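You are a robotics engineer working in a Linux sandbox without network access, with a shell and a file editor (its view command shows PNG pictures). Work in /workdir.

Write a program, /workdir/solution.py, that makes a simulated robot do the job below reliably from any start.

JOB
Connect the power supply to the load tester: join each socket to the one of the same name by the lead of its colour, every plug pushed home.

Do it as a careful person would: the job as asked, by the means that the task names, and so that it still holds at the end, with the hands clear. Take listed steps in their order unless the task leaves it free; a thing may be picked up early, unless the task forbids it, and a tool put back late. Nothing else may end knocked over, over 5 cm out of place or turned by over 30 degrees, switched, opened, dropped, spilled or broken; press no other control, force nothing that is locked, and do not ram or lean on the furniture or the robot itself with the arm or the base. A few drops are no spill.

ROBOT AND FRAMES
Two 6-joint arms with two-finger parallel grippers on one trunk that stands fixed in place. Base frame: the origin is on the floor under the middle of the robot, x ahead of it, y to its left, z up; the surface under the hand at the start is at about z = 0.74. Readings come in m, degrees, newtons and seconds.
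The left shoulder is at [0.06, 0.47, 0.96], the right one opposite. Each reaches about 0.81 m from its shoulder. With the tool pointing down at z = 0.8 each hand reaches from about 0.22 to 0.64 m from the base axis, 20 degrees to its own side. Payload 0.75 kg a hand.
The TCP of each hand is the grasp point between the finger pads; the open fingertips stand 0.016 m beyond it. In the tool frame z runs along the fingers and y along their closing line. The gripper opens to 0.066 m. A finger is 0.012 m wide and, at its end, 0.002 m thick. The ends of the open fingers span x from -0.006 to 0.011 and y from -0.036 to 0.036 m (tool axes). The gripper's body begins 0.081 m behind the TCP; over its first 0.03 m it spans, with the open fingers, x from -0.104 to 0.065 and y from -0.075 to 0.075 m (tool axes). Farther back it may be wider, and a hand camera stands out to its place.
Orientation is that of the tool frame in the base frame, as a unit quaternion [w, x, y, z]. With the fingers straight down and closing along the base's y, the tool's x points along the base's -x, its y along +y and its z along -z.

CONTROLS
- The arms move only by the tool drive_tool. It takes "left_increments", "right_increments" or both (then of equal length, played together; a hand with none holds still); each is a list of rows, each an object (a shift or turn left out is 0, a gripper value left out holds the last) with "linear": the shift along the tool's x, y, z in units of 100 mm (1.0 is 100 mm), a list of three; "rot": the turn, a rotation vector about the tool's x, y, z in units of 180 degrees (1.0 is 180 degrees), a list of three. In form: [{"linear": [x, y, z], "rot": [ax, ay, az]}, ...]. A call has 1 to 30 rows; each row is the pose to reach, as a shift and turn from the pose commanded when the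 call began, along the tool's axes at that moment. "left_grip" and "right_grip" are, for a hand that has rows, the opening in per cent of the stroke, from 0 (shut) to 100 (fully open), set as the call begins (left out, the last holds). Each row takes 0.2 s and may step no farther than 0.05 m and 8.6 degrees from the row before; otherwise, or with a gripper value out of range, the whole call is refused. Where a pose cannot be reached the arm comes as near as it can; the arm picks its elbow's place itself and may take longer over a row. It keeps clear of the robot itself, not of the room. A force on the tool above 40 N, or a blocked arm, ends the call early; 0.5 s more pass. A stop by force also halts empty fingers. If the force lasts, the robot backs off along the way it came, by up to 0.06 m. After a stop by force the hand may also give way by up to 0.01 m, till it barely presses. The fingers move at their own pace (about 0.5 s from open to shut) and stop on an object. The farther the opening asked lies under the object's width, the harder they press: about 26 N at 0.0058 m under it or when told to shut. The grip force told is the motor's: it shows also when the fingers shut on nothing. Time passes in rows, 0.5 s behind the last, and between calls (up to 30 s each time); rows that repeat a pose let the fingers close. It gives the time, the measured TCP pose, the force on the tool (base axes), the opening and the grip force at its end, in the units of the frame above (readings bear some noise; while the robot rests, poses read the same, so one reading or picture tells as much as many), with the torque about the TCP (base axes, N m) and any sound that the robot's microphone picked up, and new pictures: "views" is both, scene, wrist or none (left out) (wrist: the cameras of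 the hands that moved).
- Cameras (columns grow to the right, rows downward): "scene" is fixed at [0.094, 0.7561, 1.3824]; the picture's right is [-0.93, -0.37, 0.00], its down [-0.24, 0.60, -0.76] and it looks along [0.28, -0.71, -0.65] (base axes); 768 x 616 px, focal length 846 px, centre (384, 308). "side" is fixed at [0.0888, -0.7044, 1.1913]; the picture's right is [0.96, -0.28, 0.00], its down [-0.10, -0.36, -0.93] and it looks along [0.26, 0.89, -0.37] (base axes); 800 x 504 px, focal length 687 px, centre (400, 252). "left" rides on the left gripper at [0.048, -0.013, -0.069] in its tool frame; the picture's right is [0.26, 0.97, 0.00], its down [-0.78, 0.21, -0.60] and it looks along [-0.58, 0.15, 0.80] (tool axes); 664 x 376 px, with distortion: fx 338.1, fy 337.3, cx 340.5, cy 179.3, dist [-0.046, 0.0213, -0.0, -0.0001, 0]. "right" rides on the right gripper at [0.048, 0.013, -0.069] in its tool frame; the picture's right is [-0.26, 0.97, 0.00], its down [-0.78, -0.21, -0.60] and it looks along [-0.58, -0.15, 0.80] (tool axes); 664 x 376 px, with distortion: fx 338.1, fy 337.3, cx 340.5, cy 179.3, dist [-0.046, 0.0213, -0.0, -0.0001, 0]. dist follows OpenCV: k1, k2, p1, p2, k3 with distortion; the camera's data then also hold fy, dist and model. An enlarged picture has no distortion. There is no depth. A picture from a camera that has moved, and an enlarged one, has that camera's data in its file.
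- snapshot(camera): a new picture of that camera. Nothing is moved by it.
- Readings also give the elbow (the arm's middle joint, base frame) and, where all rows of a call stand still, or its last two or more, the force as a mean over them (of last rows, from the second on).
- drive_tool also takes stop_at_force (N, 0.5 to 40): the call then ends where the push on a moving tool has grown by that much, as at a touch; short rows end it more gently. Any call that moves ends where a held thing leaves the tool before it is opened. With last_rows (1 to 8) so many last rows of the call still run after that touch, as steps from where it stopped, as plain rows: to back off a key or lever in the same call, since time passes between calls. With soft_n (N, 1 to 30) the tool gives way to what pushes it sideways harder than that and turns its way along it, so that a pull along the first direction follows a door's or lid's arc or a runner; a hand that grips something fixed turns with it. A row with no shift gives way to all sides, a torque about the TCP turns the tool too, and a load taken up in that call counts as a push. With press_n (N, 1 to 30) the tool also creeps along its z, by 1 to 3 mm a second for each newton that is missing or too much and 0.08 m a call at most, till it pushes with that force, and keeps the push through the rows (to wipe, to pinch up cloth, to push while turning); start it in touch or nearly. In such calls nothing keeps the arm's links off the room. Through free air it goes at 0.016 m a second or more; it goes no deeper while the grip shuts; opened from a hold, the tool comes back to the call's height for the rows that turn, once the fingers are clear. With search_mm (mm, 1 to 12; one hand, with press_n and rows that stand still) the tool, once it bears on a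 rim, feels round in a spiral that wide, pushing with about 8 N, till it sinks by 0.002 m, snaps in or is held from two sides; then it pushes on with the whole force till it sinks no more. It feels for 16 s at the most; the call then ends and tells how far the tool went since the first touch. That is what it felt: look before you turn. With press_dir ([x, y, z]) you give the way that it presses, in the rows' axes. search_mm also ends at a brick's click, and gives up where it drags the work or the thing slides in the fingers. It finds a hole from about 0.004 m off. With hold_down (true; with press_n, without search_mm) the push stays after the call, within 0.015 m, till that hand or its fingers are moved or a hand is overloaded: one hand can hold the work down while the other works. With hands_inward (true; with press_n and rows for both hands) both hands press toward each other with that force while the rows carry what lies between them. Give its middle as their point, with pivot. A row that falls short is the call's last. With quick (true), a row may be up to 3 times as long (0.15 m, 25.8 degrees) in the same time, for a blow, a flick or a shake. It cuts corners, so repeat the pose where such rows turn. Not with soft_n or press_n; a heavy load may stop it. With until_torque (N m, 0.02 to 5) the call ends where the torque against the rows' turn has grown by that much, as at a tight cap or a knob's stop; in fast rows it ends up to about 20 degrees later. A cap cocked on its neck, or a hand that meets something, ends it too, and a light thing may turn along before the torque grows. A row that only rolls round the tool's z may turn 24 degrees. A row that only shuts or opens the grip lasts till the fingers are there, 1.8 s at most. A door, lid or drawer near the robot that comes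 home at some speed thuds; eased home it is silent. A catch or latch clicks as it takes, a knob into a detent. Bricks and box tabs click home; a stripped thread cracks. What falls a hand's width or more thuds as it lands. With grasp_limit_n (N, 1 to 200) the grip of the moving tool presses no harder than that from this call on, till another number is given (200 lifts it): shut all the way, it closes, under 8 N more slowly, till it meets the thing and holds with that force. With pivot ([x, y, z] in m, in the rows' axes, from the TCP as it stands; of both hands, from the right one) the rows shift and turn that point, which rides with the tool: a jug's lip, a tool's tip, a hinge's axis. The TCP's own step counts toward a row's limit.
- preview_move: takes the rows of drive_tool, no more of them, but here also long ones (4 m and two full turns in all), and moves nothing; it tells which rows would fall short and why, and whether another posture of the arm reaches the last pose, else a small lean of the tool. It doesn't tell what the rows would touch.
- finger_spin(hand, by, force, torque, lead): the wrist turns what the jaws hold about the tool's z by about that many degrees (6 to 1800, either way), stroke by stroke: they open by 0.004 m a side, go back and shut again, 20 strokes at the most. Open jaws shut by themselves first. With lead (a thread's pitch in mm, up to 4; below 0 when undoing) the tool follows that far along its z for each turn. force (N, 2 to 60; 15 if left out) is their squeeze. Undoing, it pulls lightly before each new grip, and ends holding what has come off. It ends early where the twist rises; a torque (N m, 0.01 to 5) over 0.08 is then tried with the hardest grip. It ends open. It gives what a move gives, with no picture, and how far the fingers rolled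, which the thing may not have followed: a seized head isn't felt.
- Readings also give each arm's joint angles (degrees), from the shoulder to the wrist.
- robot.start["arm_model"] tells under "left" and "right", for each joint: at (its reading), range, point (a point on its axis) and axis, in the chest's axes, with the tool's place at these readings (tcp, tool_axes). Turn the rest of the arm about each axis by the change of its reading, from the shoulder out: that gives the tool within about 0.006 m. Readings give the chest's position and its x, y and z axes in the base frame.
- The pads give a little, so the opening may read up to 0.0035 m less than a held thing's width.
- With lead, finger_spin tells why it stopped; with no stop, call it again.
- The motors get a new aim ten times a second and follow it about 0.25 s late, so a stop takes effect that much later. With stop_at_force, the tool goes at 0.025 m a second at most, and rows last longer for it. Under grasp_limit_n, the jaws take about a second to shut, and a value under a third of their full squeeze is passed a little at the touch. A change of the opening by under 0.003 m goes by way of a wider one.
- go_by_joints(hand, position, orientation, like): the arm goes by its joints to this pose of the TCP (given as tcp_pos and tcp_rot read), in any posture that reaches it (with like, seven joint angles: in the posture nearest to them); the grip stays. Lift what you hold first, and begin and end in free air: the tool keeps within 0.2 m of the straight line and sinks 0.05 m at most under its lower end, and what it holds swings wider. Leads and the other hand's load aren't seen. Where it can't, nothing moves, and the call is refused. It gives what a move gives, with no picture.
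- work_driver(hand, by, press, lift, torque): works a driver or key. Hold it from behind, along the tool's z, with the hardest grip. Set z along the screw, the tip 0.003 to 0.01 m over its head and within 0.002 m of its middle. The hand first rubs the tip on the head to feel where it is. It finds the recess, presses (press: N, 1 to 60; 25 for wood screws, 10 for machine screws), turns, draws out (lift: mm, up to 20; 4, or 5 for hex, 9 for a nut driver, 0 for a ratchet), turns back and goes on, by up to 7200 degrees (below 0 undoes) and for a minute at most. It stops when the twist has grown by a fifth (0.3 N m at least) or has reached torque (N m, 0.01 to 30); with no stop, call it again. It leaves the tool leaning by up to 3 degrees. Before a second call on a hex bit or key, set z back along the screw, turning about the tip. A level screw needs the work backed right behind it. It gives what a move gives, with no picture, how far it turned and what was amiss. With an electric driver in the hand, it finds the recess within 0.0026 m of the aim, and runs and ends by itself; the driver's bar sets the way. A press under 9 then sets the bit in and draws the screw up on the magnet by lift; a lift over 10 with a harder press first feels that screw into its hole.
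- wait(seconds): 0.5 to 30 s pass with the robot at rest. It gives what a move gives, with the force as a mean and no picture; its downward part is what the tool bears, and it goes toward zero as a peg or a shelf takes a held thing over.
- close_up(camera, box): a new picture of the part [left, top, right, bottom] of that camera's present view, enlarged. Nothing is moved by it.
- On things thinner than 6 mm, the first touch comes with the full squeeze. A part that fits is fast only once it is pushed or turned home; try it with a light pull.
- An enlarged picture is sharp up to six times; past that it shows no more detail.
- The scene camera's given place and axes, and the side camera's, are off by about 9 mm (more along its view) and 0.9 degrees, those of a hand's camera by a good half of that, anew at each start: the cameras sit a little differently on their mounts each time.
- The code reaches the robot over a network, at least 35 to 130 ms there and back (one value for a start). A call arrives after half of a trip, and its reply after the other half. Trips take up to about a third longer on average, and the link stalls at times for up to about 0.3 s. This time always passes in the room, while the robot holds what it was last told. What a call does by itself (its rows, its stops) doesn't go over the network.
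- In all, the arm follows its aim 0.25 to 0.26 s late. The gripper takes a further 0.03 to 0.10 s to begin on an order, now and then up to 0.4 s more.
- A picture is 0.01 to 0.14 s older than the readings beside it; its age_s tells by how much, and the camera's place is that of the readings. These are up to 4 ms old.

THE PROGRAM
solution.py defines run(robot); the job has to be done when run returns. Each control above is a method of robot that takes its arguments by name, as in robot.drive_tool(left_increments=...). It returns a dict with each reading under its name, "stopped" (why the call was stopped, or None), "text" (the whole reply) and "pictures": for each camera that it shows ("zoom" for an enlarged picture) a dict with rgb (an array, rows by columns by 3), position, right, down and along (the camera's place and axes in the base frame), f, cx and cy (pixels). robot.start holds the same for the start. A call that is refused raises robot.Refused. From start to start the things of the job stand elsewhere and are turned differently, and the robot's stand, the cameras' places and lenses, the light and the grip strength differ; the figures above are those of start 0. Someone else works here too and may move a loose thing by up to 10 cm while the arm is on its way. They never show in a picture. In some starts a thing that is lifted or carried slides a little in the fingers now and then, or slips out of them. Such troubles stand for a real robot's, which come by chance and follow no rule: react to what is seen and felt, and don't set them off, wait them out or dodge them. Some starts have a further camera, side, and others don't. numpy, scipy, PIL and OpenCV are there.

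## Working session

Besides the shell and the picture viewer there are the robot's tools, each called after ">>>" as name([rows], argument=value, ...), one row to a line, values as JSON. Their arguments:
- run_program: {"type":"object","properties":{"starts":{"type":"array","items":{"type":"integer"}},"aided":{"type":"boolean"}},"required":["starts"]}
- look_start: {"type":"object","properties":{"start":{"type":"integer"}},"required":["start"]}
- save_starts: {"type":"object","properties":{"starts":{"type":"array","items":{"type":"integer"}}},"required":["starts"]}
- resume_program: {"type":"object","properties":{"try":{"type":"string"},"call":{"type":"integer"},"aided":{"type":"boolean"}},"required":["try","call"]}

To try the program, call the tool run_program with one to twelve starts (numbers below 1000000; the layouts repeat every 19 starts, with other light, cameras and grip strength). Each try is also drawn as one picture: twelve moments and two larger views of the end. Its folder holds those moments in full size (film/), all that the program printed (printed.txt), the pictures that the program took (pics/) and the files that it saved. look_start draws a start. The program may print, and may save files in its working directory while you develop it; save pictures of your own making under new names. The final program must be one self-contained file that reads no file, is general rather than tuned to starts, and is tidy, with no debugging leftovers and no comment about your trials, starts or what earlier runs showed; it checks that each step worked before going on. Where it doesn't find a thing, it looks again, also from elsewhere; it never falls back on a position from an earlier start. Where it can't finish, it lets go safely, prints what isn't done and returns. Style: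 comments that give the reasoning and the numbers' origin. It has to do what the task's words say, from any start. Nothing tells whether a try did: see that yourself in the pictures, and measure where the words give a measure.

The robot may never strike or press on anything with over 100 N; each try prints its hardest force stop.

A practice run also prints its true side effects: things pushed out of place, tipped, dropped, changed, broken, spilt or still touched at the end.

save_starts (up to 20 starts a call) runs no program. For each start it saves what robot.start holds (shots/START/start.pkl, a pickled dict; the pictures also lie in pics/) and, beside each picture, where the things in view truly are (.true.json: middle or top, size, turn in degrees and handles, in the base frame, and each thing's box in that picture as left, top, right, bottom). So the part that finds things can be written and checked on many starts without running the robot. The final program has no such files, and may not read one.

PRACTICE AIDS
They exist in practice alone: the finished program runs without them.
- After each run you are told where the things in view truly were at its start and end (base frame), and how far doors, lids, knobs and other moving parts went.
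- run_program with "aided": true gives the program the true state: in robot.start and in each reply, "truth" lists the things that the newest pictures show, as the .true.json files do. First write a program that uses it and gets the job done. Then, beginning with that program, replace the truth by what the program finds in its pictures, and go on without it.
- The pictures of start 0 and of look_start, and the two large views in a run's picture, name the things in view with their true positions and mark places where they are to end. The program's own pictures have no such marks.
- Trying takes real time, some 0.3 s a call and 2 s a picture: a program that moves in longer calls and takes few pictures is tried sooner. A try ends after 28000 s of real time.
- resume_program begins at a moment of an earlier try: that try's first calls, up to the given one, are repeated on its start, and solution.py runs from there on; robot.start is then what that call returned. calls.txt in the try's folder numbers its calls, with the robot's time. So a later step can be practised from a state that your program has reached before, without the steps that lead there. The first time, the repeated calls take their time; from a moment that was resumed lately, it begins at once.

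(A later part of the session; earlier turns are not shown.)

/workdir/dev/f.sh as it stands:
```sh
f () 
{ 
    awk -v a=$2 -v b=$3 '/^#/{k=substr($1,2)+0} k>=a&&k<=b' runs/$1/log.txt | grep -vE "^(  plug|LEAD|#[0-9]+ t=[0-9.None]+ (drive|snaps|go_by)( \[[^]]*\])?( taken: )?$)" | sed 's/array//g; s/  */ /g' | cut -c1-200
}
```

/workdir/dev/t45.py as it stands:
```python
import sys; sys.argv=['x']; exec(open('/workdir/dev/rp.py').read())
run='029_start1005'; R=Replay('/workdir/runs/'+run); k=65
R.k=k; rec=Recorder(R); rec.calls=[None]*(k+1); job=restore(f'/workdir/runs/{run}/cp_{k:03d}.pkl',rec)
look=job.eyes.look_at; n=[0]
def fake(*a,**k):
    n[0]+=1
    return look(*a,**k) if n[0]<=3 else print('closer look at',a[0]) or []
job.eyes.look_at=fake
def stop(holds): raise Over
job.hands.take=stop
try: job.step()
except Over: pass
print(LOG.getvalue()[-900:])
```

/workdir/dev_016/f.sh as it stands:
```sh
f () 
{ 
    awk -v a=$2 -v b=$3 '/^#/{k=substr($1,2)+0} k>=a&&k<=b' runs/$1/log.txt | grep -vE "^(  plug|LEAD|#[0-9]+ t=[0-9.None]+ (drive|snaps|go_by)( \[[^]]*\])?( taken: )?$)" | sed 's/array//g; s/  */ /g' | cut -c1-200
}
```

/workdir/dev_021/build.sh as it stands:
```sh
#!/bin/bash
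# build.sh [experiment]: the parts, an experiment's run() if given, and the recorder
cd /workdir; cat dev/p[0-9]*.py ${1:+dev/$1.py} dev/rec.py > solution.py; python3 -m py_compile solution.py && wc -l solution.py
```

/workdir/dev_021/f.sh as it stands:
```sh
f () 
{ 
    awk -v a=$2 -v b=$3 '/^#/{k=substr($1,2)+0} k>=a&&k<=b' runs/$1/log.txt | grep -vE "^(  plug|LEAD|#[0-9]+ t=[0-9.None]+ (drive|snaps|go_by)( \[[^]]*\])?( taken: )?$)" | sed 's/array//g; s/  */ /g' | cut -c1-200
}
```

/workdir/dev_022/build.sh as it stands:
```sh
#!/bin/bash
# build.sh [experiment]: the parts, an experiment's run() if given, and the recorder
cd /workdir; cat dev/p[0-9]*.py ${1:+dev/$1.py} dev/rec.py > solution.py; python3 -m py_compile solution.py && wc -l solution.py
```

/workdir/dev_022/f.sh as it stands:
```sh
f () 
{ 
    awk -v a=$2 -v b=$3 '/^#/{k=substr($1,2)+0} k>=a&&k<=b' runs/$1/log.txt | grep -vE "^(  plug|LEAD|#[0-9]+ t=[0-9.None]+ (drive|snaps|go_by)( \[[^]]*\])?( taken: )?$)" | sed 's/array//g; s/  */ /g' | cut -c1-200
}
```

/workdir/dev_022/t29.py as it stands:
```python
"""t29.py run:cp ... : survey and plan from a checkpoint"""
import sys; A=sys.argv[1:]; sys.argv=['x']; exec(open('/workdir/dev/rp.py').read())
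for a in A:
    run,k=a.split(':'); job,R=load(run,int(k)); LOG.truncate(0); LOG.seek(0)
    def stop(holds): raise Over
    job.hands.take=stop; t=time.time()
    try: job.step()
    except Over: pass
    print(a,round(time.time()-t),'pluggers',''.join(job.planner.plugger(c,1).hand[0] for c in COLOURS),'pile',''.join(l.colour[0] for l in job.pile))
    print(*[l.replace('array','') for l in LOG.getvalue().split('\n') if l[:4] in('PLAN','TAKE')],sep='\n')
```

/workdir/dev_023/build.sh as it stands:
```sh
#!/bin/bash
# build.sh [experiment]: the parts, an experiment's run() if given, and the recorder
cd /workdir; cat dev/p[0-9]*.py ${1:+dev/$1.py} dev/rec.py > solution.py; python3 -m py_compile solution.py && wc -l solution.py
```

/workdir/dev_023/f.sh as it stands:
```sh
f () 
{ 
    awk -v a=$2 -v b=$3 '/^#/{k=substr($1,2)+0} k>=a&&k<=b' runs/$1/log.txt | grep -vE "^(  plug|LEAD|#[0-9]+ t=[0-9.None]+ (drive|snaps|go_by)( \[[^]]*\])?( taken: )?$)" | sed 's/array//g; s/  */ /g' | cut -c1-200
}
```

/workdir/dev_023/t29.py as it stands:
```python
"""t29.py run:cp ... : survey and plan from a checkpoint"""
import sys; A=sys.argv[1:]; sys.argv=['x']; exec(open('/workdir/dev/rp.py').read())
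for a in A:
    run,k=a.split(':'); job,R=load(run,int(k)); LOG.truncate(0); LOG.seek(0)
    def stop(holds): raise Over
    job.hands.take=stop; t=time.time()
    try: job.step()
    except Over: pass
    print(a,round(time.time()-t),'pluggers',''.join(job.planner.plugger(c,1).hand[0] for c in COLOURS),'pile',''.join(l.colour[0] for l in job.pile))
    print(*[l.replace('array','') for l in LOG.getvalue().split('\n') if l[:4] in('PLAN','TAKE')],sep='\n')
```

```bash
cd /workdir; cat dev/rec.py | head -120; grep -n "def find_plugs" -A62 dev/p3.py
```

```text
import io, pickle, traceback, time, os
LOG = io.StringIO()
SHOWN = collections.deque(maxlen=None if 'REPLAY' in globals() else 2)
U = np.r_[[MM] * 3, [DEG] * 3]
np.set_printoptions(precision=1, suppress=True, linewidth=220)
STORY, SEEN, MOUTHS = [], [], []


class Recorder:
    def __init__(self, robot):
        self.robot, self.start, self.Refused = robot, robot.start, robot.Refused
        self.calls = [('start', {}, self.slim(robot.start))]
        self.waited, self.t0 = 0.0, time.time()
        self.truth = None

    def slim(self, reply):
        out = dict(reply)
        out['pictures'] = {k: {a: b for a, b in p.items() if a != 'rgb'} for k, p in (reply.get('pictures') or {}).items()}
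        return out

    def __getattr__(self, name):
        def call(**kw):
            t = time.time()
            try:
                reply = getattr(self.robot, name)(**kw)
            except self.Refused as e:
                self.calls.append((name, pickle.loads(pickle.dumps(kw)), str(e)))
                print(f'#{len(self.calls) - 1} {name} REFUSED {e}'[:300], file=LOG)
                raise
            t = time.time() - t
            self.waited += t
            self.calls.append((name, pickle.loads(pickle.dumps(kw)), self.slim(reply)))
            extra = [f'{k}: {v}'[:200] for k, v in reply.items() if isinstance(v, str) and k != 'text' and not k.startswith('stopped in')]
            print(f"#{len(self.calls) - 1} t={reply.get('time_s')} {name[:5]}", *([list(reply['pictures'])] if reply.get('pictures') else []), *extra, file=LOG)
            return reply
        return call


class _Saver(pickle.Pickler):
    def persistent_id(self, obj):
        if isinstance(obj, type) and globals().get(obj.__name__) is obj and obj.__module__ == __name__:
            return obj.__name__
        if isinstance(obj, Recorder):
            return '*robot'


def checkpoint(job, tag=''):
    if 'REPLAY' not in globals():
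        job.eyes.chart = None
        with open(f'cp_{len(job.rig.robot.calls) - 1:03d}{tag}.pkl', 'wb') as f:
            _Saver(f).dump(job)
        open('log.txt', 'w').write(LOG.getvalue())


def restore(path, robot):
    class Loader(pickle.Unpickler):
        def persistent_load(self, name):
            return robot if name == '*robot' else globals()[name]
    return Loader(open(path, 'rb')).load()


def note_survey(job, pile):
    job.pile = pile
    for lead in pile:
        print('LEAD', lead.colour, lead.found, *(np.r_[T[:3, 3] / MM, Rotation.from_matrix(T[:3, :3]).as_euler('ZYX', True)] for T in lead.plugs), file=LOG)


def note_plan(job, spot):
    n, ch = len(job.rig.robot.calls) - 1, job.eyes.chart
    word = job.lead.colour[0] + '+' * (len(job.lead.ends) == 1) + '>' * bool(spot)
    STORY.append(f'{word}@{n}')
    cost, plan = job.planner.last
    print('PLAN', word, round(float(cost), 2), ' '.join(s[0][0] + ('>' if s[1] else '') for s in plan), spot and spot.plugs[0][:2, 3] / MM, file=LOG)
    if 'REPLAY' in globals():
        return
    im = cv2.resize(np.uint8(ch.rgb)[::-1, ::-1, ::-1], None, fx=1.3, fy=1.3); h, w = im.shape[:2]
    px = lambda p: np.int32(np.c_[w - ((p[:, 1] - ch.corner[1]) / ch.CELL + 0.5) * 1.3, h - ((p[:, 0] - ch.corner[0]) / ch.CELL + 0.5) * 1.3] * 8)
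    for l in job.pile:
        cv2.polylines(im, [px(l.cable)], False, (255, 255, 255), 1, cv2.LINE_AA, 3)
        for T, f in zip(l.plugs, l.found):
            cv2.polylines(im, [px(place(T, np.array([(-13, -1, 0), (22, -1, 0), (22, 1, 0), (-13, 1, 0)]) * MM * (1, WIDTH[l.colour] / 2, 1)))], True, (255, 255, 0) if f else (255, 0, 255), 1, cv2.LINE_AA, 3)
    if spot: cv2.polylines(im, [px(spot.cable)], False, (255, 0, 255), 1, cv2.LINE_AA, 3)
    cv2.putText(im, f'#{n} {word}', (5, 18), 0, 0.6, (0, 255, 255), 2)
    cv2.imwrite(f'chart_{n:03d}.jpg', im)


def note_setback(job):
    STORY.append(f'!{len(job.rig.robot.calls) - 1}')


def note_end(job):
    print(' '.join(STORY), 't', job.rig.reply['time_s'])


_run = run


def run(robot):
    rec = Recorder(robot)
    try:
        _run(rec)
    except Exception:
        print(' '.join(STORY), traceback.format_exc()[-1200:])
    finally:
        print(f'real {time.time() - rec.t0:.0f}s, in calls {rec.waited:.0f}s, calls {len(rec.calls)}', file=LOG)
        if 'REPLAY' not in globals():
            pickle.dump(rec.calls, open('calls.pkl', 'wb'))
            open('log.txt', 'w').write(LOG.getvalue())
53:def find_plugs(view, camera, colour, table, wanted, expected=None):
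54-    """The plugs of that colour that lie on the table at places which `wanted` accepts.
55-    Gives their Fits, each with a `likeness`. Seen at a flat angle, a patch tells little of
56-    a plug's heading, so the pose where one is `expected` is tried as well."""
57-    plug, fits, back = Plug(colour), [], inverse(camera)
58-    choices = [[pose(point - MM * UP, turned(yaw)) for yaw in np.arange(0, 360, 15) * DEG]
59-               for point in plug_patches(view, camera, colour, table + 7.5 * MM) if wanted(point)]
60-    for guesses in choices + ([] if expected is None else [[expected]]):
61-        guesses = back @ guesses
62-        if not view.shows(guesses[0, :3, 3]):
63-            continue
64-        patch = Patch(view, guesses[0, :3, 3], plug.colour)
65-        guess = max(guesses, key=lambda T: patch.likeness(plug, T))
66-        # Flat on the table, or propped up by a cable: the latter has to show in the picture.
67-        flat, propped = (np.diag([8 * MM, 8 * MM, lift * MM, tilt * DEG, tilt * DEG, 25 * DEG]) ** 2
68-                         for lift, tilt in ((1.0, 1.5), (4.0, 12.0)))
69-        fit = fit_edges(view, plug, guess, guess, flat, (5, 3, 1.5, 0.7))
70-        other = fit_edges(view, plug, fit.T, guess, propped, (3, 2, 1.2, 0.7))
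71-        if other.share > fit.share + 0.15:
72-            fit = other
73-        fit.likeness = patch.likeness(plug, fit.T)
74-        fits.append(fit)
75-    return fits
```

```bash
cd /workdir; export OMP_NUM_THREADS=1 OPENBLAS_NUM_THREADS=1; bash dev/build.sh; cat dev/rp.py | head -50; ls runs | tail -32; ls runs/030_start1005/cp_* | tr '\n' ' '
```

```text
2397 solution.py
"""rp(run, cp) steps the present code from a checkpoint against the recorded replies."""
import sys, glob; sys.path.insert(0, '/workdir/dev')
from replay import Replay, Over
from mont import mont
REPLAY = True
for _f in sorted(glob.glob('/workdir/dev/p[0-9]*.py')) + ['/workdir/dev/rec.py']:
    exec(compile(open(_f).read(), _f, 'exec'))
exec('def overlay' + open('/workdir/dev/lib.py').read().split('def overlay')[1].split('\nU =')[0])
Arm.berth = 0.0; Eyes.pile = Eyes.lifted = (); Rig.heard = set()
def load(run, k, upto=None):
    R = Replay('/workdir/runs/' + run, upto); R.k = k
    rec = Recorder(R); rec.calls = [None] * (k + 1)
    job = restore(f'/workdir/runs/{run}/cp_{k:03d}.pkl', rec)
    for arm in job.arms: arm.cast = colour_cast(R.start['pictures'][arm.hand]['rgb'])
    if job.planner and not hasattr(job.planner, 'dice'): job.planner = Planner(job.arms, job.bench)
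    return job, R
def rp(run, k, upto=None, steps=1, hook=None):
    job, R = load(run, k, upto)
    if hook: hook(job)
    try:
        for _ in range(steps): job.step()
    except Over: pass
    except Setback as e: print('SETBACK', e, file=LOG)
    return job, R
if __name__ == '__main__' and len(sys.argv) > 2:
    rp(sys.argv[1], int(sys.argv[2]), int(sys.argv[3]) if len(sys.argv) > 3 else None)
    print(LOG.getvalue())
def view_at(job, R, k, hand):
    job.rig.note(R.full(k)); arm = job.arms[HANDS.index(hand)]
    return job.rig.views([arm])[arm]
021_start24
021_start26
021_start28
021_start29
021_start31
022_start38
022_start41
022_start42
022_start43
022_start45
022_start51
026_start1005
026_start1010
026_start1011
026_start1013
026_start1020
026_start1026
026_start1031
026_start1039
026_start1040
026_start1041
026_start41
026_start51
027_start1005
028_start1005
029_start1005
030_start1005
030_start1010
030_start1013
030_start1020
030_start1026
030_start1031
runs/030_start1005/cp_000.pkl runs/030_start1005/cp_034.pkl runs/030_start1005/cp_051.pkl runs/030_start1005/cp_069.pkl runs/030_start1005/cp_087.pkl runs/030_start1005/cp_106.pkl runs/030_start1005/cp_146.pkl runs/030_start1005/cp_184.pkl runs/030_start1005/cp_224.pkl runs/030_start1005/cp_240.pkl runs/030_start1005/cp_266.pkl runs/030_start1005/cp_285.pkl runs/030_start1005/cp_305.pkl runs/030_start1005/cp_319.pkl runs/030_start1005/cp_342.pkl runs/030_start1005/cp_349.pkl runs/030_start1005/cp_350.pkl runs/030_start1005/cp_351.pkl runs/030_start1005/cp_352.pkl runs/030_start1005/cp_353.pkl runs/030_start1005/cp_354.pkl runs/030_start1005/cp_355.pkl runs/030_start1005/cp_356.pkl runs/030_start1005/cp_357.pkl runs/030_start1005/cp_358.pkl runs/030_start1005/cp_359.pkl runs/030_start1005/cp_360.pkl runs/030_start1005/cp_361.pkl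 runs/030_start1005/cp_362.pkl runs/030_start1005/cp_363.pkl runs/030_start1005/cp_364.pkl runs/030_start1005/cp_365.pkl runs/030_start1005/cp_366.pkl runs/030_start1005/cp_367.pkl runs/030_start1005/cp_368.pkl runs/030_start1005/cp_369.pkl runs/030_start1005/cp_370.pkl runs/030_start1005/cp_371.pkl runs/030_start1005/cp_372.pkl runs/030_start1005/cp_373.pkl 
```

```bash
cd /workdir; export OMP_NUM_THREADS=1 OPENBLAS_NUM_THREADS=1; sed -i 's/Rig.heard = set()$/Rig.heard = set(); Rig.met = False/' dev/rp.py; (timeout 500 python3 dev/t29.py 030_start1005:34 030_start1005:266 030_start1005:319 030_start1005:342 2>&1 | tail -20) & (timeout 400 python3 dev/t45.py 2>&1 | tail -12); wait
```

```text
  plug left yellow [443.6 113.4 758.4] 0.47 13 63 103
  plug left yellow [421.8 110.3 770.5] 0.33 19 98 104
  plug left yellow [428.7 111.4 770.5] 0.27 17 102 103
  plug left yellow [435.7 114.8 770.5] 0.32 12 91 102
  plug right yellow [ 424.  -173.3  783.1] 0.81 102 109 109
  plug right yellow [ 427.3 -175.   780.3] 0.79 102 102 102
  plug right yellow [ 424.8 -175.5  783.1] 0.82 101 102 102
LEAD yellow [True, True] [454.6 111.4 801.8   0.1   0.    0. ] [ 424.8 -175.5  783.1  -39.4  -14.5    5.6]
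PLAN y+ 0.0 y None
GAPS {} set()
TAKE right 0.00 plug [2. 0. 2.] (24, 0, 0)

030_start1005:34 77 pluggers rrrrr pile obryg
PLAN b> 6.61 b> g> b y> r g o> o y [271.  206.8]
TAKE left 0.00 plug [2. 0. 2.] (24, 0, 0) right 0.36 cable [36.   0.   6.5] (6, -18, 0)
030_start1005:266 23 pluggers rrrrr pile oy
PLAN o> 12.85 o> o y [307.  111.8]
TAKE left 0.15 cable [36.   0.   6.5] (6, 0, 0)
030_start1005:319 47 pluggers rrrrr pile oy
PLAN o> 13.01 o> o y [307.  111.8]
TAKE left 0.15 cable [36.   0.   6.5] (6, 0, 0)
030_start1005:342 46 pluggers rrrrr pile oy
PLAN o> 14.64 o> o y [319.  111.8]
TAKE left 0.15 cable [36.   0.   6.5] (6, 0, 0)
```

>>> run_program(starts=[2014,2015,2016,2017,2018,2019,2020,2021,2023,2027,2029,2031])

```text
start 2014: the program ran to its end; ended at 859 s after 328 calls; force stops 0; side effects: none; picture: runs/031_start2014/film.png
truly, at the start (base frame, m): orange test lead middle [0.228, 0.101, 0.744]; orange block plug middle [0.236, 0.322, 0.746], turned -2.0 degrees; orange block plug middle [0.22, -0.12, 0.746], turned 178.0 degrees; blue test lead middle [0.322, 0.131, 0.744]; blue block plug middle [0.37, 0.347, 0.746], turned -13.0 degrees; blue block plug middle [0.274, -0.084, 0.746], turned 167.0 degrees; red test lead middle [0.341, 0.032, 0.746]; red block plug middle [0.312, 0.251, 0.747], turned 11.0 degrees; red block plug middle [0.354, -0.188, 0.746], turned -178.0 degrees; yellow test lead middle [0.451, 0.016, 0.744]; yellow block plug middle [0.458, 0.237, 0.746], turned -1.0 degrees; yellow block plug middle [0.432, -0.204, 0.746], turned 172.0 degrees; green test lead middle [0.44, 0.098, 0.746]; green block plug middle [0.43, 0.319, 0.746], turned 0.0 degrees; green block plug middle [0.458, -0.122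, 0.747], turned -175.0 degrees; one key cap middle [0.5, 0.538, 0.754], turned -90.0 degrees
truly, at the end (base frame, m): orange test lead middle [0.351, 0.182, 0.76]; orange block plug middle [0.457, 0.291, 0.767], turned -90.0 degrees; orange block plug middle [0.457, 0.073, 0.768], turned -90.0 degrees; blue test lead middle [0.362, 0.104, 0.753]; blue block plug middle [0.457, 0.239, 0.766], turned -90.0 degrees; blue block plug middle [0.457, -0.031, 0.768], turned -90.0 degrees; red test lead middle [0.378, 0.033, 0.755]; red block plug middle [0.457, 0.193, 0.766], turned -90.0 degrees; red block plug middle [0.457, -0.127, 0.768], turned -91.0 degrees; yellow test lead middle [0.356, 0.139, 0.774]; yellow block plug middle [0.457, 0.259, 0.802], turned -90.0 degrees; yellow block plug middle [0.457, 0.017, 0.769], turned -90.0 degrees; green test lead middle [0.37, 0.07, 0.768]; green block plug middle [0.457, 0.215, 0.802], turned -90.0 degrees; green block plug middle [0.457, -0.077, 0.768], turned -90.0 degrees; one key cap middle [0.5, 0.538, 0.754], turned -90.0 degrees
All ten plugs are home.
r>@21 b>@39 g>@57 y>@75 r@93 b@133 g@170 o>@210 o@226 o+@257 y@286 t 859.2

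start 2015: the program ran to its end; ended at 808 s after 315 calls; force stops 0; side effects: none; picture: runs/031_start2015/film.png
truly, at the start (base frame, m): orange test lead middle [0.274, 0.04, 0.744]; orange block plug middle [0.262, 0.261, 0.746], turned 3.0 degrees; orange block plug middle [0.287, -0.18, 0.746], turned -177.0 degrees; blue test lead middle [0.334, 0.017, 0.744]; blue block plug middle [0.322, 0.238, 0.746], turned 3.0 degrees; blue block plug middle [0.347, -0.203, 0.746], turned -177.0 degrees; red test lead middle [0.38, -0.024, 0.744]; red block plug middle [0.37, 0.197, 0.746], turned 3.0 degrees; red block plug middle [0.39, -0.245, 0.746], turned -177.0 degrees; yellow test lead middle [0.445, 0.133, 0.744]; yellow block plug middle [0.459, 0.354, 0.746], turned -4.0 degrees; yellow block plug middle [0.431, -0.087, 0.746], turned 176.0 degrees; green test lead middle [0.507, 0.023, 0.744]; green block plug middle [0.509, 0.244, 0.746], turned -1.0 degrees; green block plug middle [0.505, -0.198, 0.746], turned 179.0 degrees
truly, at the end (base frame, m): orange test lead middle [0.401, 0.132, 0.761]; orange block plug middle [0.507, 0.241, 0.767], turned -90.0 degrees; orange block plug middle [0.507, 0.023, 0.769], turned -90.0 degrees; blue test lead middle [0.412, 0.054, 0.753]; blue block plug middle [0.507, 0.189, 0.766], turned -90.0 degrees; blue block plug middle [0.507, -0.081, 0.768], turned -90.0 degrees; red test lead middle [0.429, -0.017, 0.755]; red block plug middle [0.507, 0.143, 0.766], turned -90.0 degrees; red block plug middle [0.507, -0.177, 0.768], turned -90.0 degrees; yellow test lead middle [0.406, 0.088, 0.774]; yellow block plug middle [0.507, 0.209, 0.802], turned -90.0 degrees; yellow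 block plug middle [0.507, -0.033, 0.768], turned -90.0 degrees; green test lead middle [0.42, 0.02, 0.769]; green block plug middle [0.507, 0.165, 0.802], turned -89.0 degrees; green block plug middle [0.507, -0.127, 0.768], turned -90.0 degrees; one key cap middle [0.55, 0.488, 0.754], turned -90.0 degrees
Setback: the left hand has no proper hold on the green lead.
Setback: stopped in row 8 (right hand): the held thing left the tool; the commanded pose is now the measured one.
All ten plugs are home.
b>@21 y>@38 g>@57 !62 g>@68 r@84 b@121 !129 b@141 g@179 o@220 o+@250 y@276 t 808.0

start 2016: the program ran to its end; ended at 763 s after 305 calls; force stops 0; side effects: none; picture: runs/031_start2016/film.png
truly, at the start (base frame, m): orange test lead middle [0.281, 0.045, 0.744]; orange block plug middle [0.271, 0.266, 0.746], turned 3.0 degrees; orange block plug middle [0.292, -0.175, 0.746], turned -177.0 degrees; blue test lead middle [0.404, 0.138, 0.744]; blue block plug middle [0.453, 0.353, 0.747], turned -12.0 degrees; blue block plug middle [0.358, -0.078, 0.75], turned 168.0 degrees; red test lead middle [0.354, -0.027, 0.744]; red block plug middle [0.375, 0.193, 0.746], turned -6.0 degrees; red block plug middle [0.335, -0.248, 0.746], turned 174.0 degrees; yellow test lead middle [0.504, -0.024, 0.744]; yellow block plug middle [0.505, 0.197, 0.746], turned 1.0 degrees; yellow block plug middle [0.5, -0.245, 0.746], turned 179.0 degrees; green test lead middle [0.471, 0.093, 0.744]; green block plug middle [0.489, 0.313, 0.746], turned -5.0 degrees; green block plug middle [0.452, -0.128, 0.746], turned 175.0 degrees
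truly, at the end (base frame, m): orange test lead middle [0.401, 0.132, 0.761]; orange block plug middle [0.507, 0.241, 0.766], turned -90.0 degrees; orange block plug middle [0.507, 0.023, 0.769], turned -90.0 degrees; blue test lead middle [0.412, 0.054, 0.754]; blue block plug middle [0.507, 0.189, 0.767], turned -90.0 degrees; blue block plug middle [0.507, -0.081, 0.769], turned -90.0 degrees; red test lead middle [0.426, -0.018, 0.76]; red block plug middle [0.506, 0.143, 0.766], turned -88.0 degrees; red block plug middle [0.507, -0.177, 0.768], turned -90.0 degrees; yellow test lead middle [0.405, 0.089, 0.776]; yellow block plug middle [0.507, 0.209, 0.802], turned -90.0 degrees; yellow block plug middle [0.507, -0.033, 0.769], turned -90.0 degrees; green test lead middle [0.419, 0.02, 0.771]; green block plug middle [0.507, 0.165, 0.802], turned -89.0 degrees; green block plug middle [0.507, -0.127, 0.768], turned -90.0 degrees; one key cap middle [0.55, 0.488, 0.754], turned -90.0 degrees
All ten plugs are home.
b>@21 r>@37 y>@54 g>@70 b@90 r@129 g@168 o@209 o+@240 y@265 t 763.0

start 2017: the program ran to its end; ended at 877 s after 333 calls; force stops 0; side effects: none; picture: runs/031_start2017/film.png
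truly, at the start (base frame, m): orange test lead middle [0.222, -0.028, 0.744]; orange block plug middle [0.231, 0.193, 0.746], turned -3.0 degrees; orange block plug middle [0.215, -0.249, 0.746], turned 175.0 degrees; blue test lead middle [0.258, 0.063, 0.746]; blue block plug middle [0.31, 0.277, 0.746], turned -9.0 degrees; blue block plug middle [0.19, -0.147, 0.747], turned 161.0 degrees; red test lead middle [0.397, 0.137, 0.744]; red block plug middle [0.465, 0.347, 0.746], turned -16.0 degrees; red block plug middle [0.333, -0.074, 0.746], turned 167.0 degrees; yellow test lead middle [0.408, 0.035, 0.746]; yellow block plug middle [0.334, 0.243, 0.747], turned 24.0 degrees; yellow block plug middle [0.452, -0.18, 0.746], turned -174.0 degrees; green test lead middle [0.374, -0.026, 0.744]; green block plug middle [0.443, 0.182, 0.746], turned -24.0 degrees; green block plug middle [0.34, -0.243, 0.746], turned 176.0 degrees
truly, at the end (base frame, m): orange test lead middle [0.351, 0.131, 0.761]; orange block plug middle [0.457, 0.241, 0.767], turned -90.0 degrees; orange block plug middle [0.456, 0.023, 0.769], turned -89.0 degrees; blue test lead middle [0.362, 0.055, 0.754]; blue block plug middle [0.457, 0.189, 0.766], turned -90.0 degrees; blue block plug middle [0.457, -0.081, 0.768], turned -90.0 degrees; red test lead middle [0.378, -0.016, 0.755]; red block plug middle [0.457, 0.143, 0.766], turned -90.0 degrees; red block plug middle [0.457, -0.176, 0.768], turned -91.0 degrees; yellow test lead middle [0.356, 0.089, 0.774]; yellow block plug middle [0.457, 0.209, 0.802], turned -90.0 degrees; yellow block plug middle [0.457, -0.033, 0.768], turned -90.0 degrees; green test lead middle [0.369, 0.02, 0.769]; green block plug middle [0.457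, 0.165, 0.802], turned -89.0 degrees; green block plug middle [0.457, -0.127, 0.768], turned -90.0 degrees; one key cap middle [0.5, 0.488, 0.754], turned -90.0 degrees
All ten plugs are home.
y>@21 b>@38 y>@54 g>@74 r@91 b@130 g@165 y>@203 o>@221 o@237 y@274 t 876.9

start 2018: the program ran to its end; ended at 1031 s after 373 calls; force stops 0; side effects: none; picture: runs/031_start2018/film.png
truly, at the start (base frame, m): orange test lead middle [0.266, 0.095, 0.744]; orange block plug middle [0.265, 0.316, 0.746], turned 0.0 degrees; orange block plug middle [0.266, -0.125, 0.746], turned -180.0 degrees; blue test lead middle [0.409, 0.131, 0.744]; blue block plug middle [0.49, 0.336, 0.746], turned -21.0 degrees; blue block plug middle [0.318, -0.07, 0.746], turned 153.0 degrees; red test lead middle [0.374, 0.004, 0.746]; red block plug middle [0.365, 0.224, 0.746], turned 1.0 degrees; red block plug middle [0.398, -0.216, 0.746], turned -171.0 degrees; yellow test lead middle [0.476, 0.123, 0.748]; yellow block plug middle [0.418, 0.336, 0.747], turned 18.0 degrees; yellow block plug middle [0.508, -0.094, 0.747], turned -177.0 degrees; green test lead middle [0.486, 0.031, 0.744]; green block plug middle [0.487, 0.251, 0.746], turned 7.0 degrees; green block plug middle [0.459, -0.188, 0.746], turned 171.0 degrees
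truly, at the end (base frame, m): orange test lead middle [0.401, 0.132, 0.76]; orange block plug middle [0.507, 0.241, 0.767], turned -90.0 degrees; orange block plug middle [0.507, 0.023, 0.768], turned -90.0 degrees; blue test lead middle [0.412, 0.054, 0.754]; blue block plug middle [0.507, 0.189, 0.766], turned -90.0 degrees; blue block plug middle [0.507, -0.081, 0.768], turned -90.0 degrees; red test lead middle [0.428, -0.017, 0.755]; red block plug middle [0.507, 0.143, 0.766], turned -89.0 degrees; red block plug middle [0.507, -0.177, 0.768], turned -91.0 degrees; yellow test lead middle [0.406, 0.089, 0.774]; yellow block plug middle [0.507, 0.209, 0.802], turned -90.0 degrees; yellow block plug middle [0.507, -0.033, 0.768], turned -90.0 degrees; green test lead middle [0.42, 0.02, 0.768]; green block plug middle [0.507, 0.165, 0.802], turned -90.0 degrees; green block plug middle [0.507, -0.127, 0.768], turned -90.0 degrees; one key cap middle [0.55, 0.488, 0.754], turned -90.0 degrees
Setback: the blue lead is not where it was.
Setback: the blue lead is not where it was.
Setback: the blue lead is not where it was.
Setback: the blue lead is not where it was.
All ten plugs are home.
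y>@20 g>@37 r@55 b>@94 !96 b>@100 !102 b>@106 !108 b>@112 !114 y>@118 b>@138 b@158 g@198 y>@238 y>@256 o@275 o+@303 y@331 t 1031.1

start 2019: the program ran to its end; ended at 776 s after 299 calls; force stops 0; side effects: none; picture: runs/031_start2019/film.png
truly, at the start (base frame, m): orange test lead middle [0.229, 0.082, 0.744]; orange block plug middle [0.232, 0.303, 0.746], turned -1.0 degrees; orange block plug middle [0.226, -0.138, 0.746], turned 179.0 degrees; blue test lead middle [0.3, 0.12, 0.744]; blue block plug middle [0.318, 0.34, 0.746], turned -4.0 degrees; blue block plug middle [0.275, -0.1, 0.746], turned 171.0 degrees; red test lead middle [0.309, -0.015, 0.744]; red block plug middle [0.333, 0.205, 0.746], turned -7.0 degrees; red block plug middle [0.278, -0.233, 0.746], turned 169.0 degrees; yellow test lead middle [0.379, 0.108, 0.744]; yellow block plug middle [0.406, 0.328, 0.746], turned -7.0 degrees; yellow block plug middle [0.352, -0.111, 0.746], turned 173.0 degrees; green test lead middle [0.425, 0.031, 0.744]; green block plug middle [0.436, 0.252, 0.746], turned -3.0 degrees; green block plug middle [0.413, -0.19, 0.746], turned 177.0 degrees; one key cap middle [0.5, 0.488, 0.754], turned -90.0 degrees
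truly, at the end (base frame, m): orange test lead middle [0.351, 0.131, 0.76]; orange block plug middle [0.457, 0.241, 0.766], turned -90.0 degrees; orange block plug middle [0.457, 0.023, 0.769], turned -90.0 degrees; blue test lead middle [0.362, 0.055, 0.754]; blue block plug middle [0.457, 0.189, 0.766], turned -90.0 degrees; blue block plug middle [0.457, -0.081, 0.768], turned -90.0 degrees; red test lead middle [0.378, -0.016, 0.755]; red block plug middle [0.457, 0.143, 0.766], turned -90.0 degrees; red block plug middle [0.457, -0.177, 0.768], turned -91.0 degrees; yellow test lead middle [0.356, 0.089, 0.775]; yellow block plug middle [0.457, 0.209, 0.802], turned -90.0 degrees; yellow block plug middle [0.457, -0.033, 0.769], turned -90.0 degrees; green test lead middle [0.369, 0.021, 0.769]; green block plug middle [0.457, 0.165, 0.802], turned -90.0 degrees; green block plug middle [0.457, -0.127, 0.768], turned -91.0 degrees; one key cap middle [0.5, 0.488, 0.754], turned -90.0 degrees
All ten plugs are home.
y>@21 y>@37 r>@53 g>@73 r@91 b@128 g@164 o>@204 o@220 y@259 t 776.4

start 2020: the program ran to its end; ended at 726 s after 286 calls; force stops 0; side effects: none; picture: runs/031_start2020/film.png
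truly, at the start (base frame, m): orange test lead middle [0.236, -0.06, 0.744]; orange block plug middle [0.247, 0.16, 0.746], turned -3.0 degrees; orange block plug middle [0.224, -0.281, 0.746], turned 177.0 degrees; blue test lead middle [0.266, -0.124, 0.744]; blue block plug middle [0.278, 0.097, 0.746], turned -3.0 degrees; blue block plug middle [0.254, -0.344, 0.746], turned 177.0 degrees; red test lead middle [0.452, 0.039, 0.744]; red block plug middle [0.434, 0.258, 0.746], turned 13.0 degrees; red block plug middle [0.439, -0.181, 0.746], turned 176.0 degrees; yellow test lead middle [0.36, -0.101, 0.744]; yellow block plug middle [0.367, 0.12, 0.746], turned -2.0 degrees; yellow block plug middle [0.353, -0.322, 0.746], turned 178.0 degrees; green test lead middle [0.414, -0.114, 0.744]; green block plug middle [0.389, 0.105, 0.746], turned 13.0 degrees; green block plug middle [0.419, -0.334, 0.746], turned -179.0 degrees; one key cap middle [0.5, 0.388, 0.754], turned -90.0 degrees
truly, at the end (base frame, m): orange test lead middle [0.351, 0.032, 0.761]; orange block plug middle [0.457, 0.141, 0.767], turned -90.0 degrees; orange block plug middle [0.457, -0.077, 0.769], turned -90.0 degrees; blue test lead middle [0.362, -0.046, 0.754]; blue block plug middle [0.457, 0.089, 0.766], turned -90.0 degrees; blue block plug middle [0.457, -0.181, 0.768], turned -90.0 degrees; red test lead middle [0.379, -0.117, 0.756]; red block plug middle [0.457, 0.043, 0.766], turned -90.0 degrees; red block plug middle [0.457, -0.277, 0.768], turned -90.0 degrees; yellow test lead middle [0.356, -0.011, 0.775]; yellow block plug middle [0.457, 0.109, 0.802], turned -90.0 degrees; yellow block plug middle [0.457, -0.133, 0.768], turned -90.0 degrees; green test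 lead middle [0.369, -0.08, 0.769]; green block plug middle [0.457, 0.065, 0.802], turned -89.0 degrees; green block plug middle [0.457, -0.227, 0.768], turned -91.0 degrees; one key cap middle [0.5, 0.388, 0.754], turned -90.0 degrees
All ten plugs are home.
g>@20 r>@37 r@53 b@88 y>@126 g@144 o>@181 o@199 y@247 t 725.6

start 2021: the program ran to its end; ended at 1175 s after 434 calls; force stops 0; side effects: none; picture: runs/031_start2021/film.png
truly, at the start (base frame, m): orange test lead middle [0.273, 0.11, 0.744]; orange block plug middle [0.278, 0.331, 0.746], turned -1.0 degrees; orange block plug middle [0.269, -0.111, 0.746], turned 179.0 degrees; blue test lead middle [0.366, 0.192, 0.744]; blue block plug middle [0.38, 0.412, 0.746], turned -7.0 degrees; blue block plug middle [0.36, -0.029, 0.746], turned 177.0 degrees; red test lead middle [0.406, 0.072, 0.744]; red block plug middle [0.44, 0.289, 0.751], turned -15.0 degrees; red block plug middle [0.407, -0.148, 0.746], turned -175.0 degrees; yellow test lead middle [0.427, 0.19, 0.744]; yellow block plug middle [0.438, 0.411, 0.746], turned -3.0 degrees; yellow block plug middle [0.418, -0.031, 0.746], turned 178.0 degrees; green test lead middle [0.495, 0.094, 0.744]; green block plug middle [0.486, 0.315, 0.746], turned 2.0 degrees; green block plug middle [0.503, -0.127, 0.746], turned -178.0 degrees; one key cap middle [0.55, 0.588, 0.754], turned -90.0 degrees
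truly, at the end (base frame, m): orange test lead middle [0.401, 0.231, 0.76]; orange block plug middle [0.507, 0.341, 0.767], turned -90.0 degrees; orange block plug middle [0.507, 0.123, 0.768], turned -90.0 degrees; blue test lead middle [0.412, 0.154, 0.754]; blue block plug middle [0.507, 0.289, 0.766], turned -89.0 degrees; blue block plug middle [0.507, 0.019, 0.768], turned -90.0 degrees; red test lead middle [0.427, 0.084, 0.755]; red block plug middle [0.507, 0.243, 0.766], turned -90.0 degrees; red block plug middle [0.507, -0.076, 0.768], turned -92.0 degrees; yellow test lead middle [0.405, 0.189, 0.774]; yellow block plug middle [0.507, 0.309, 0.802], turned -90.0 degrees; yellow block plug middle [0.507, 0.067, 0.768], turned -90.0 degrees; green test lead middle [0.42, 0.12, 0.769]; green block plug middle [0.507, 0.265, 0.802], turned -90.0 degrees; green block plug middle [0.507, -0.027, 0.768], turned -91.0 degrees; one key cap middle [0.55, 0.588, 0.754], turned -90.0 degrees
Setback: the left hand has no proper hold on the red lead.
Setback: stopped in row 8 (left hand): the held thing left the tool; the commanded pose is now the measured one.
Setback: the green plug has slid in the fingers.
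Setback: the left hand has no proper hold on the yellow lead.
Not seen to be home: orange at the tester
r>@21 !28 o>@34 r>@56 y>@74 g>@90 r@108 b@145 !154 b@166 b+@197 g@224 !249 g+@263 o@291 o+@323 y@351 y+@383 !396 y+@401 t 1175.2

start 2023: the program ran to its end; ended at 1340 s after 553 calls; force stops 0; side effects: none; picture: runs/031_start2023/film.png
truly, at the start (base frame, m): orange test lead middle [0.247, 0.028, 0.744]; orange block plug middle [0.245, 0.249, 0.746], turned 0.0 degrees; orange block plug middle [0.249, -0.193, 0.746], turned -180.0 degrees; blue test lead middle [0.278, 0.106, 0.744]; blue block plug middle [0.269, 0.327, 0.746], turned 2.0 degrees; blue block plug middle [0.288, -0.114, 0.746], turned -178.0 degrees; red test lead middle [0.325, -0.024, 0.744]; red block plug middle [0.343, 0.196, 0.746], turned -5.0 degrees; red block plug middle [0.306, -0.244, 0.746], turned 175.0 degrees; yellow test lead middle [0.391, 0.127, 0.744]; yellow block plug middle [0.405, 0.348, 0.746], turned -4.0 degrees; yellow block plug middle [0.385, -0.094, 0.746], turned 178.0 degrees; green test lead middle [0.411, -0.003, 0.744]; green block plug middle [0.419, 0.218, 0.747], turned 86.0 degrees; green block plug middle [0.419, -0.223, 0.747], turned 92.0 degrees; one key cap middle [0.5, 0.488, 0.754], turned -90.0 degrees
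truly, at the end (base frame, m): orange test lead middle [0.351, 0.131, 0.759]; orange block plug middle [0.457, 0.241, 0.766], turned -90.0 degrees; orange block plug middle [0.457, 0.023, 0.769], turned -90.0 degrees; blue test lead middle [0.361, 0.054, 0.754]; blue block plug middle [0.457, 0.189, 0.766], turned -89.0 degrees; blue block plug middle [0.457, -0.081, 0.768], turned -91.0 degrees; red test lead middle [0.377, -0.015, 0.755]; red block plug middle [0.457, 0.143, 0.766], turned -90.0 degrees; red block plug middle [0.456, -0.176, 0.768], turned -93.0 degrees; yellow test lead middle [0.355, 0.089, 0.774]; yellow block plug middle [0.457, 0.209, 0.802], turned -90.0 degrees; yellow block plug middle [0.457, -0.033, 0.769], turned -90.0 degrees; green test lead middle [0.37, 0.021, 0.771]; green block plug middle [0.457, 0.165, 0.802], turned 39.0 degrees; green block plug middle [0.457, -0.126, 0.768], turned -57.0 degrees; one key cap middle [0.5, 0.488, 0.754], turned -90.0 degrees
Setback: the orange plug has slid in the fingers.
Setback: the orange plug has slid in the fingers.
Setback: stopped in row 5 (right hand): the arm was blocked; the commanded pose is now the measured one.
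Setback: the orange plug has slid in the fingers.
Setback: stopped in row 5 (right hand): the arm was blocked; the commanded pose is now the measured one.
Setback: the orange plug has slid in the fingers.
Setback: stopped in row 5 (right hand): the arm was blocked; the commanded pose is now the measured one.
All ten plugs are home.
r>@21 y>@39 g>@56 r@72 b@110 g@147 o@188 !232 o+@246 !261 o+@275 !298 o+@314 !354 o+@368 !391 o+@407 !421 o+@435 !458 o+@474 y@513 t 1340.2

start 2027: the program ran to its end; ended at 872 s after 340 calls; force stops 0; side effects: none; picture: runs/031_start2027/film.png
truly, at the start (base frame, m): orange test lead middle [0.247, -0.085, 0.744]; orange block plug middle [0.258, 0.136, 0.746], turned -3.0 degrees; orange block plug middle [0.236, -0.306, 0.746], turned 177.0 degrees; blue test lead middle [0.408, 0.026, 0.747]; blue block plug middle [0.37, 0.243, 0.746], turned 8.0 degrees; blue block plug middle [0.454, -0.191, 0.747], turned -167.0 degrees; red test lead middle [0.346, -0.059, 0.744]; red block plug middle [0.335, 0.162, 0.746], turned 4.0 degrees; red block plug middle [0.363, -0.279, 0.746], turned -174.0 degrees; yellow test lead middle [0.428, 0.067, 0.744]; yellow block plug middle [0.476, 0.282, 0.746], turned -10.0 degrees; yellow block plug middle [0.375, -0.148, 0.746], turned 167.0 degrees; green test lead middle [0.419, -0.05, 0.746]; green block plug middle [0.367, 0.162, 0.747], turned 111.0 degrees; green block plug middle [0.425, -0.269, 0.747], turned -92.0 degrees
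truly, at the end (base frame, m): orange test lead middle [0.351, 0.081, 0.759]; orange block plug middle [0.456, 0.191, 0.766], turned -90.0 degrees; orange block plug middle [0.457, -0.027, 0.768], turned -90.0 degrees; blue test lead middle [0.362, 0.004, 0.753]; blue block plug middle [0.457, 0.139, 0.767], turned -90.0 degrees; blue block plug middle [0.457, -0.131, 0.768], turned -90.0 degrees; red test lead middle [0.377, -0.068, 0.759]; red block plug middle [0.457, 0.093, 0.766], turned -88.0 degrees; red block plug middle [0.457, -0.227, 0.768], turned -90.0 degrees; yellow test lead middle [0.356, 0.039, 0.774]; yellow block plug middle [0.457, 0.159, 0.802], turned -90.0 degrees; yellow block plug middle [0.457, -0.083, 0.768], turned -90.0 degrees; green test lead middle [0.369, -0.03, 0.77]; green block plug middle [0.457, 0.115, 0.802], turned -138.0 degrees; green block plug middle [0.457, -0.177, 0.768], turned 78.0 degrees; one key cap middle [0.5, 0.438, 0.754], turned -90.0 degrees
All ten plugs are home.
g>@21 b>@38 g>@58 y>@78 b>@100 b@118 r@157 g@197 o>@239 o@255 y@298 t 871.5

start 2029: the program ran to its end; ended at 932 s after 349 calls; force stops 1, the hardest at 40 N; side effects: none; picture: runs/031_start2029/film.png
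truly, at the start (base frame, m): orange test lead middle [0.228, 0.118, 0.744]; orange block plug middle [0.234, 0.339, 0.746], turned -2.0 degrees; orange block plug middle [0.222, -0.103, 0.746], turned 178.0 degrees; blue test lead middle [0.321, 0.217, 0.744]; blue block plug middle [0.332, 0.438, 0.746], turned -4.0 degrees; blue block plug middle [0.316, -0.004, 0.746], turned -179.0 degrees; red test lead middle [0.305, 0.077, 0.744]; red block plug middle [0.321, 0.297, 0.752], turned -6.0 degrees; red block plug middle [0.293, -0.144, 0.746], turned 176.0 degrees; yellow test lead middle [0.428, 0.144, 0.746]; yellow block plug middle [0.458, 0.361, 0.746], turned -2.0 degrees; yellow block plug middle [0.363, -0.066, 0.747], turned 157.0 degrees; green test lead middle [0.413, 0.084, 0.744]; green block plug middle [0.391, 0.304, 0.746], turned 4.0 degrees; green block plug middle [0.428, -0.136, 0.746], turned -178.0 degrees
truly, at the end (base frame, m): orange test lead middle [0.351, 0.232, 0.76]; orange block plug middle [0.457, 0.341, 0.766], turned -90.0 degrees; orange block plug middle [0.457, 0.123, 0.769], turned -90.0 degrees; blue test lead middle [0.362, 0.154, 0.753]; blue block plug middle [0.457, 0.289, 0.766], turned -90.0 degrees; blue block plug middle [0.457, 0.019, 0.768], turned -89.0 degrees; red test lead middle [0.379, 0.083, 0.755]; red block plug middle [0.457, 0.243, 0.766], turned -90.0 degrees; red block plug middle [0.457, -0.077, 0.768], turned -90.0 degrees; yellow test lead middle [0.356, 0.189, 0.774]; yellow block plug middle [0.457, 0.309, 0.802], turned -90.0 degrees; yellow block plug middle [0.457, 0.067, 0.768], turned -90.0 degrees; green test lead middle [0.369, 0.12, 0.769]; green block plug middle [0.457, 0.265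, 0.802], turned -90.0 degrees; green block plug middle [0.457, -0.027, 0.768], turned -90.0 degrees; one key cap middle [0.5, 0.588, 0.754], turned -90.0 degrees
Setback: stopped in row 1 (left hand): the force on the tool passed its limit at 40 N (the readings are from after the stop); the commanded pose is now the measured one.
Not seen to be home: orange at the tester
y>@21 !26 y>@34 g>@50 r>@69 r@89 b@130 g@167 o>@207 o@224 o+@254 y@280 y+@316 t 931.8

start 2031: the program ran to its end; ended at 884 s after 343 calls; force stops 0; side effects: none; picture: runs/031_start2031/film.png
truly, at the start (base frame, m): orange test lead middle [0.228, -0.103, 0.744]; orange block plug middle [0.218, 0.118, 0.746], turned -3.0 degrees; orange block plug middle [0.24, -0.323, 0.746], turned 178.0 degrees; blue test lead middle [0.277, -0.05, 0.745]; blue block plug middle [0.296, 0.166, 0.746], turned 5.0 degrees; blue block plug middle [0.201, -0.255, 0.747], turned 153.0 degrees; red test lead middle [0.334, -0.11, 0.744]; red block plug middle [0.317, 0.11, 0.746], turned 6.0 degrees; red block plug middle [0.363, -0.329, 0.746], turned -167.0 degrees; yellow test lead middle [0.378, -0.02, 0.744]; yellow block plug middle [0.384, 0.201, 0.746], turned -3.0 degrees; yellow block plug middle [0.386, -0.241, 0.746], turned -176.0 degrees; green test lead middle [0.436, -0.089, 0.744]; green block plug middle [0.411, 0.131, 0.746], turned 6.0 degrees; green block plug middle [0.46, -0.308, 0.746], turned -174.0 degrees; one key cap middle [0.5, 0.388, 0.754], turned -90.0 degrees
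truly, at the end (base frame, m): orange test lead middle [0.351, 0.031, 0.761]; orange block plug middle [0.457, 0.141, 0.767], turned -90.0 degrees; orange block plug middle [0.457, -0.077, 0.768], turned -90.0 degrees; blue test lead middle [0.362, -0.046, 0.754]; blue block plug middle [0.457, 0.089, 0.766], turned -90.0 degrees; blue block plug middle [0.457, -0.181, 0.768], turned -90.0 degrees; red test lead middle [0.378, -0.117, 0.756]; red block plug middle [0.457, 0.043, 0.766], turned -89.0 degrees; red block plug middle [0.457, -0.277, 0.768], turned -90.0 degrees; yellow test lead middle [0.355, -0.011, 0.775]; yellow block plug middle [0.457, 0.109, 0.802], turned -90.0 degrees; yellow block plug middle [0.457, -0.133, 0.768], turned -90.0 degrees; green test lead middle [0.369, -0.081, 0.771]; green block plug middle [0.457, 0.065, 0.802], turned 92.0 degrees; green block plug middle [0.457, -0.227, 0.768], turned 90.0 degrees; one key cap middle [0.5, 0.388, 0.754], turned -90.0 degrees
Setback: the right hand has no proper hold on the green lead.
All ten plugs are home.
r>@21 b>@39 y>@56 r>@74 g>@91 !96 g>@102 r@118 b@158 g@207 o>@249 o@265 y@304 t 883.9
```

```bash
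cd /workdir; source dev/f.sh; for s in 2021 2029; do echo == $s; grep -n "GAPS\|RESEAT\|inspect ('orange', 1)" runs/031_start$s/log.txt | sed 's/array//g; s/  */ /g' | cut -c1-220; done; echo; f 031_start2029 21 34
```

```text
== 2021
703:GAPS {'b0': 0.1, 'r0': 0.3} set()
779:GAPS {} {('green', 1)}
807:GAPS {'b0': 0.1, 'r0': 0.4} set()
1009:GAPS {'b0': 0.2, 'o0': 0.1} set()
1081:GAPS {'b0': 0.2, 'o0': 0.1} set()
1119:GAPS {'b0': 0.1, 'o0': 0.1} set()
1173:inspect ('orange', 1) 76 81 0.33 [-1.1 0. 0.3 0.5 0.4 -0.6]
1184:inspect ('orange', 1) 13 15 0.0 [ 0. -0.1 -0. -0. 0. -0.3]
1195:inspect ('orange', 1) 73 84 0.33 [ 0. 0.1 -0.1 0.1 -0.1 -2. ]
1206:inspect ('orange', 1) 16 56 0.33 [-2.5 0.3 0. 0.5 0. -2.4]
1209:GAPS {'b0': 0.1, 'b1': 0.3, 'g0': 0.3, 'g1': 0.4, 'o0': 0.1, 'r0': 0.3, 'r1': 1.2, 'y0': 0.6, 'y1': 0.2} set()
== 2029
524:GAPS {'b0': 0.1, 'r0': 0.3} set()
793:GAPS {'b0': 0.1, 'o0': 0.1} set()
872:GAPS {'b0': 0.2, 'o0': 0.1} set()
926:inspect ('orange', 1) 39 41 0.0 [-0.9 0.3 0.4 -0.2 0.7 0.3]
937:inspect ('orange', 1) 15 48 0.0 [-2.3 0.2 -0. -0. -0. -1.2]
948:inspect ('orange', 1) 51 54 0.67 [ 0.5 0.2 0.5 0. 0.6 -0.9]
959:inspect ('orange', 1) 13 17 0.11 [-0. 0.1 0.3 0.5 0.2 0.6]
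962:GAPS {'b0': 0.2, 'b1': 0.1, 'g0': 0.2, 'g1': 0.1, 'o0': 0.1, 'r0': 0.2, 'r1': 0.4, 'y0': 0.2, 'y1': 0.1} set()

PLAN y> 8.88 y> g> r> r b g o> o y [355. 367.1]
TAKE left 0.86 cable [76. 0. 6.5] (-12, 24, 180) right 0.15 plug [2. 0. 2.] (24, 0, 180)
refit cable left 25 7.5341063 [ 0. 1. 0. 0. 0. -0.2]
refit right 2 [ 0.6 -1.5 -0.8 0.8 2.2 1.2]
refit cable left 25 7.593952 [ 0. 0.2 0. 0. 0. -0. ]
refit right 2 [-0.2 -0.3 -0.2 0.1 0.2 0.1]
down left [-1.1 -0.6 -6.4 -0.3 -0.1 0.5] [458.3 279.9 745.3] [-21.6 8.3 27.3]
down right [ 0.7 -0.2 0.3 0.1 0.1 -0.3] [366.1 -68.8 743. ] [-2.4 -1.7 1. ]
#26 t=103.5 drive stopped: stopped in row 1 (left hand): the force on the tool passed its limit at 40 N (the readings are from after the stop); the commanded pose is now the measured one stops so far:
SETBACK stopped in row 1 (left hand): the force on the tool passed its limit at 40 N (the readings are from after the stop); the commanded pose is now the measured one
#27 t=104.9 drive stops so far: 1, the hardest at 40 N
#28 t=106.3 drive stops so far: 1, the hardest at 40 N
#29 t=107.9 drive stops so far: 1, the hardest at 40 N
#30 t=108.7 go_by stops so far: 1, the hardest at 40 N
#31 t=109.5 go_by stops so far: 1, the hardest at 40 N
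#32 t=114.4 drive ['right', 'left'] stops so far: 1, the hardest at 40 N
#33 t=116.9 drive ['right', 'left'] stops so far: 1, the hardest at 40 N
#34 t=119.2 drive ['right', 'left'] stops so far: 1, the hardest at 40 N
PLAN y> 9.7 y> g> r> r b g o> o y [355. 367.1]
TAKE left 0.84 cable [56. 0. 6.5] (-12, 24, 180) right 0.30 cable [36. 0. 6.5] (6, 0, 180)
```

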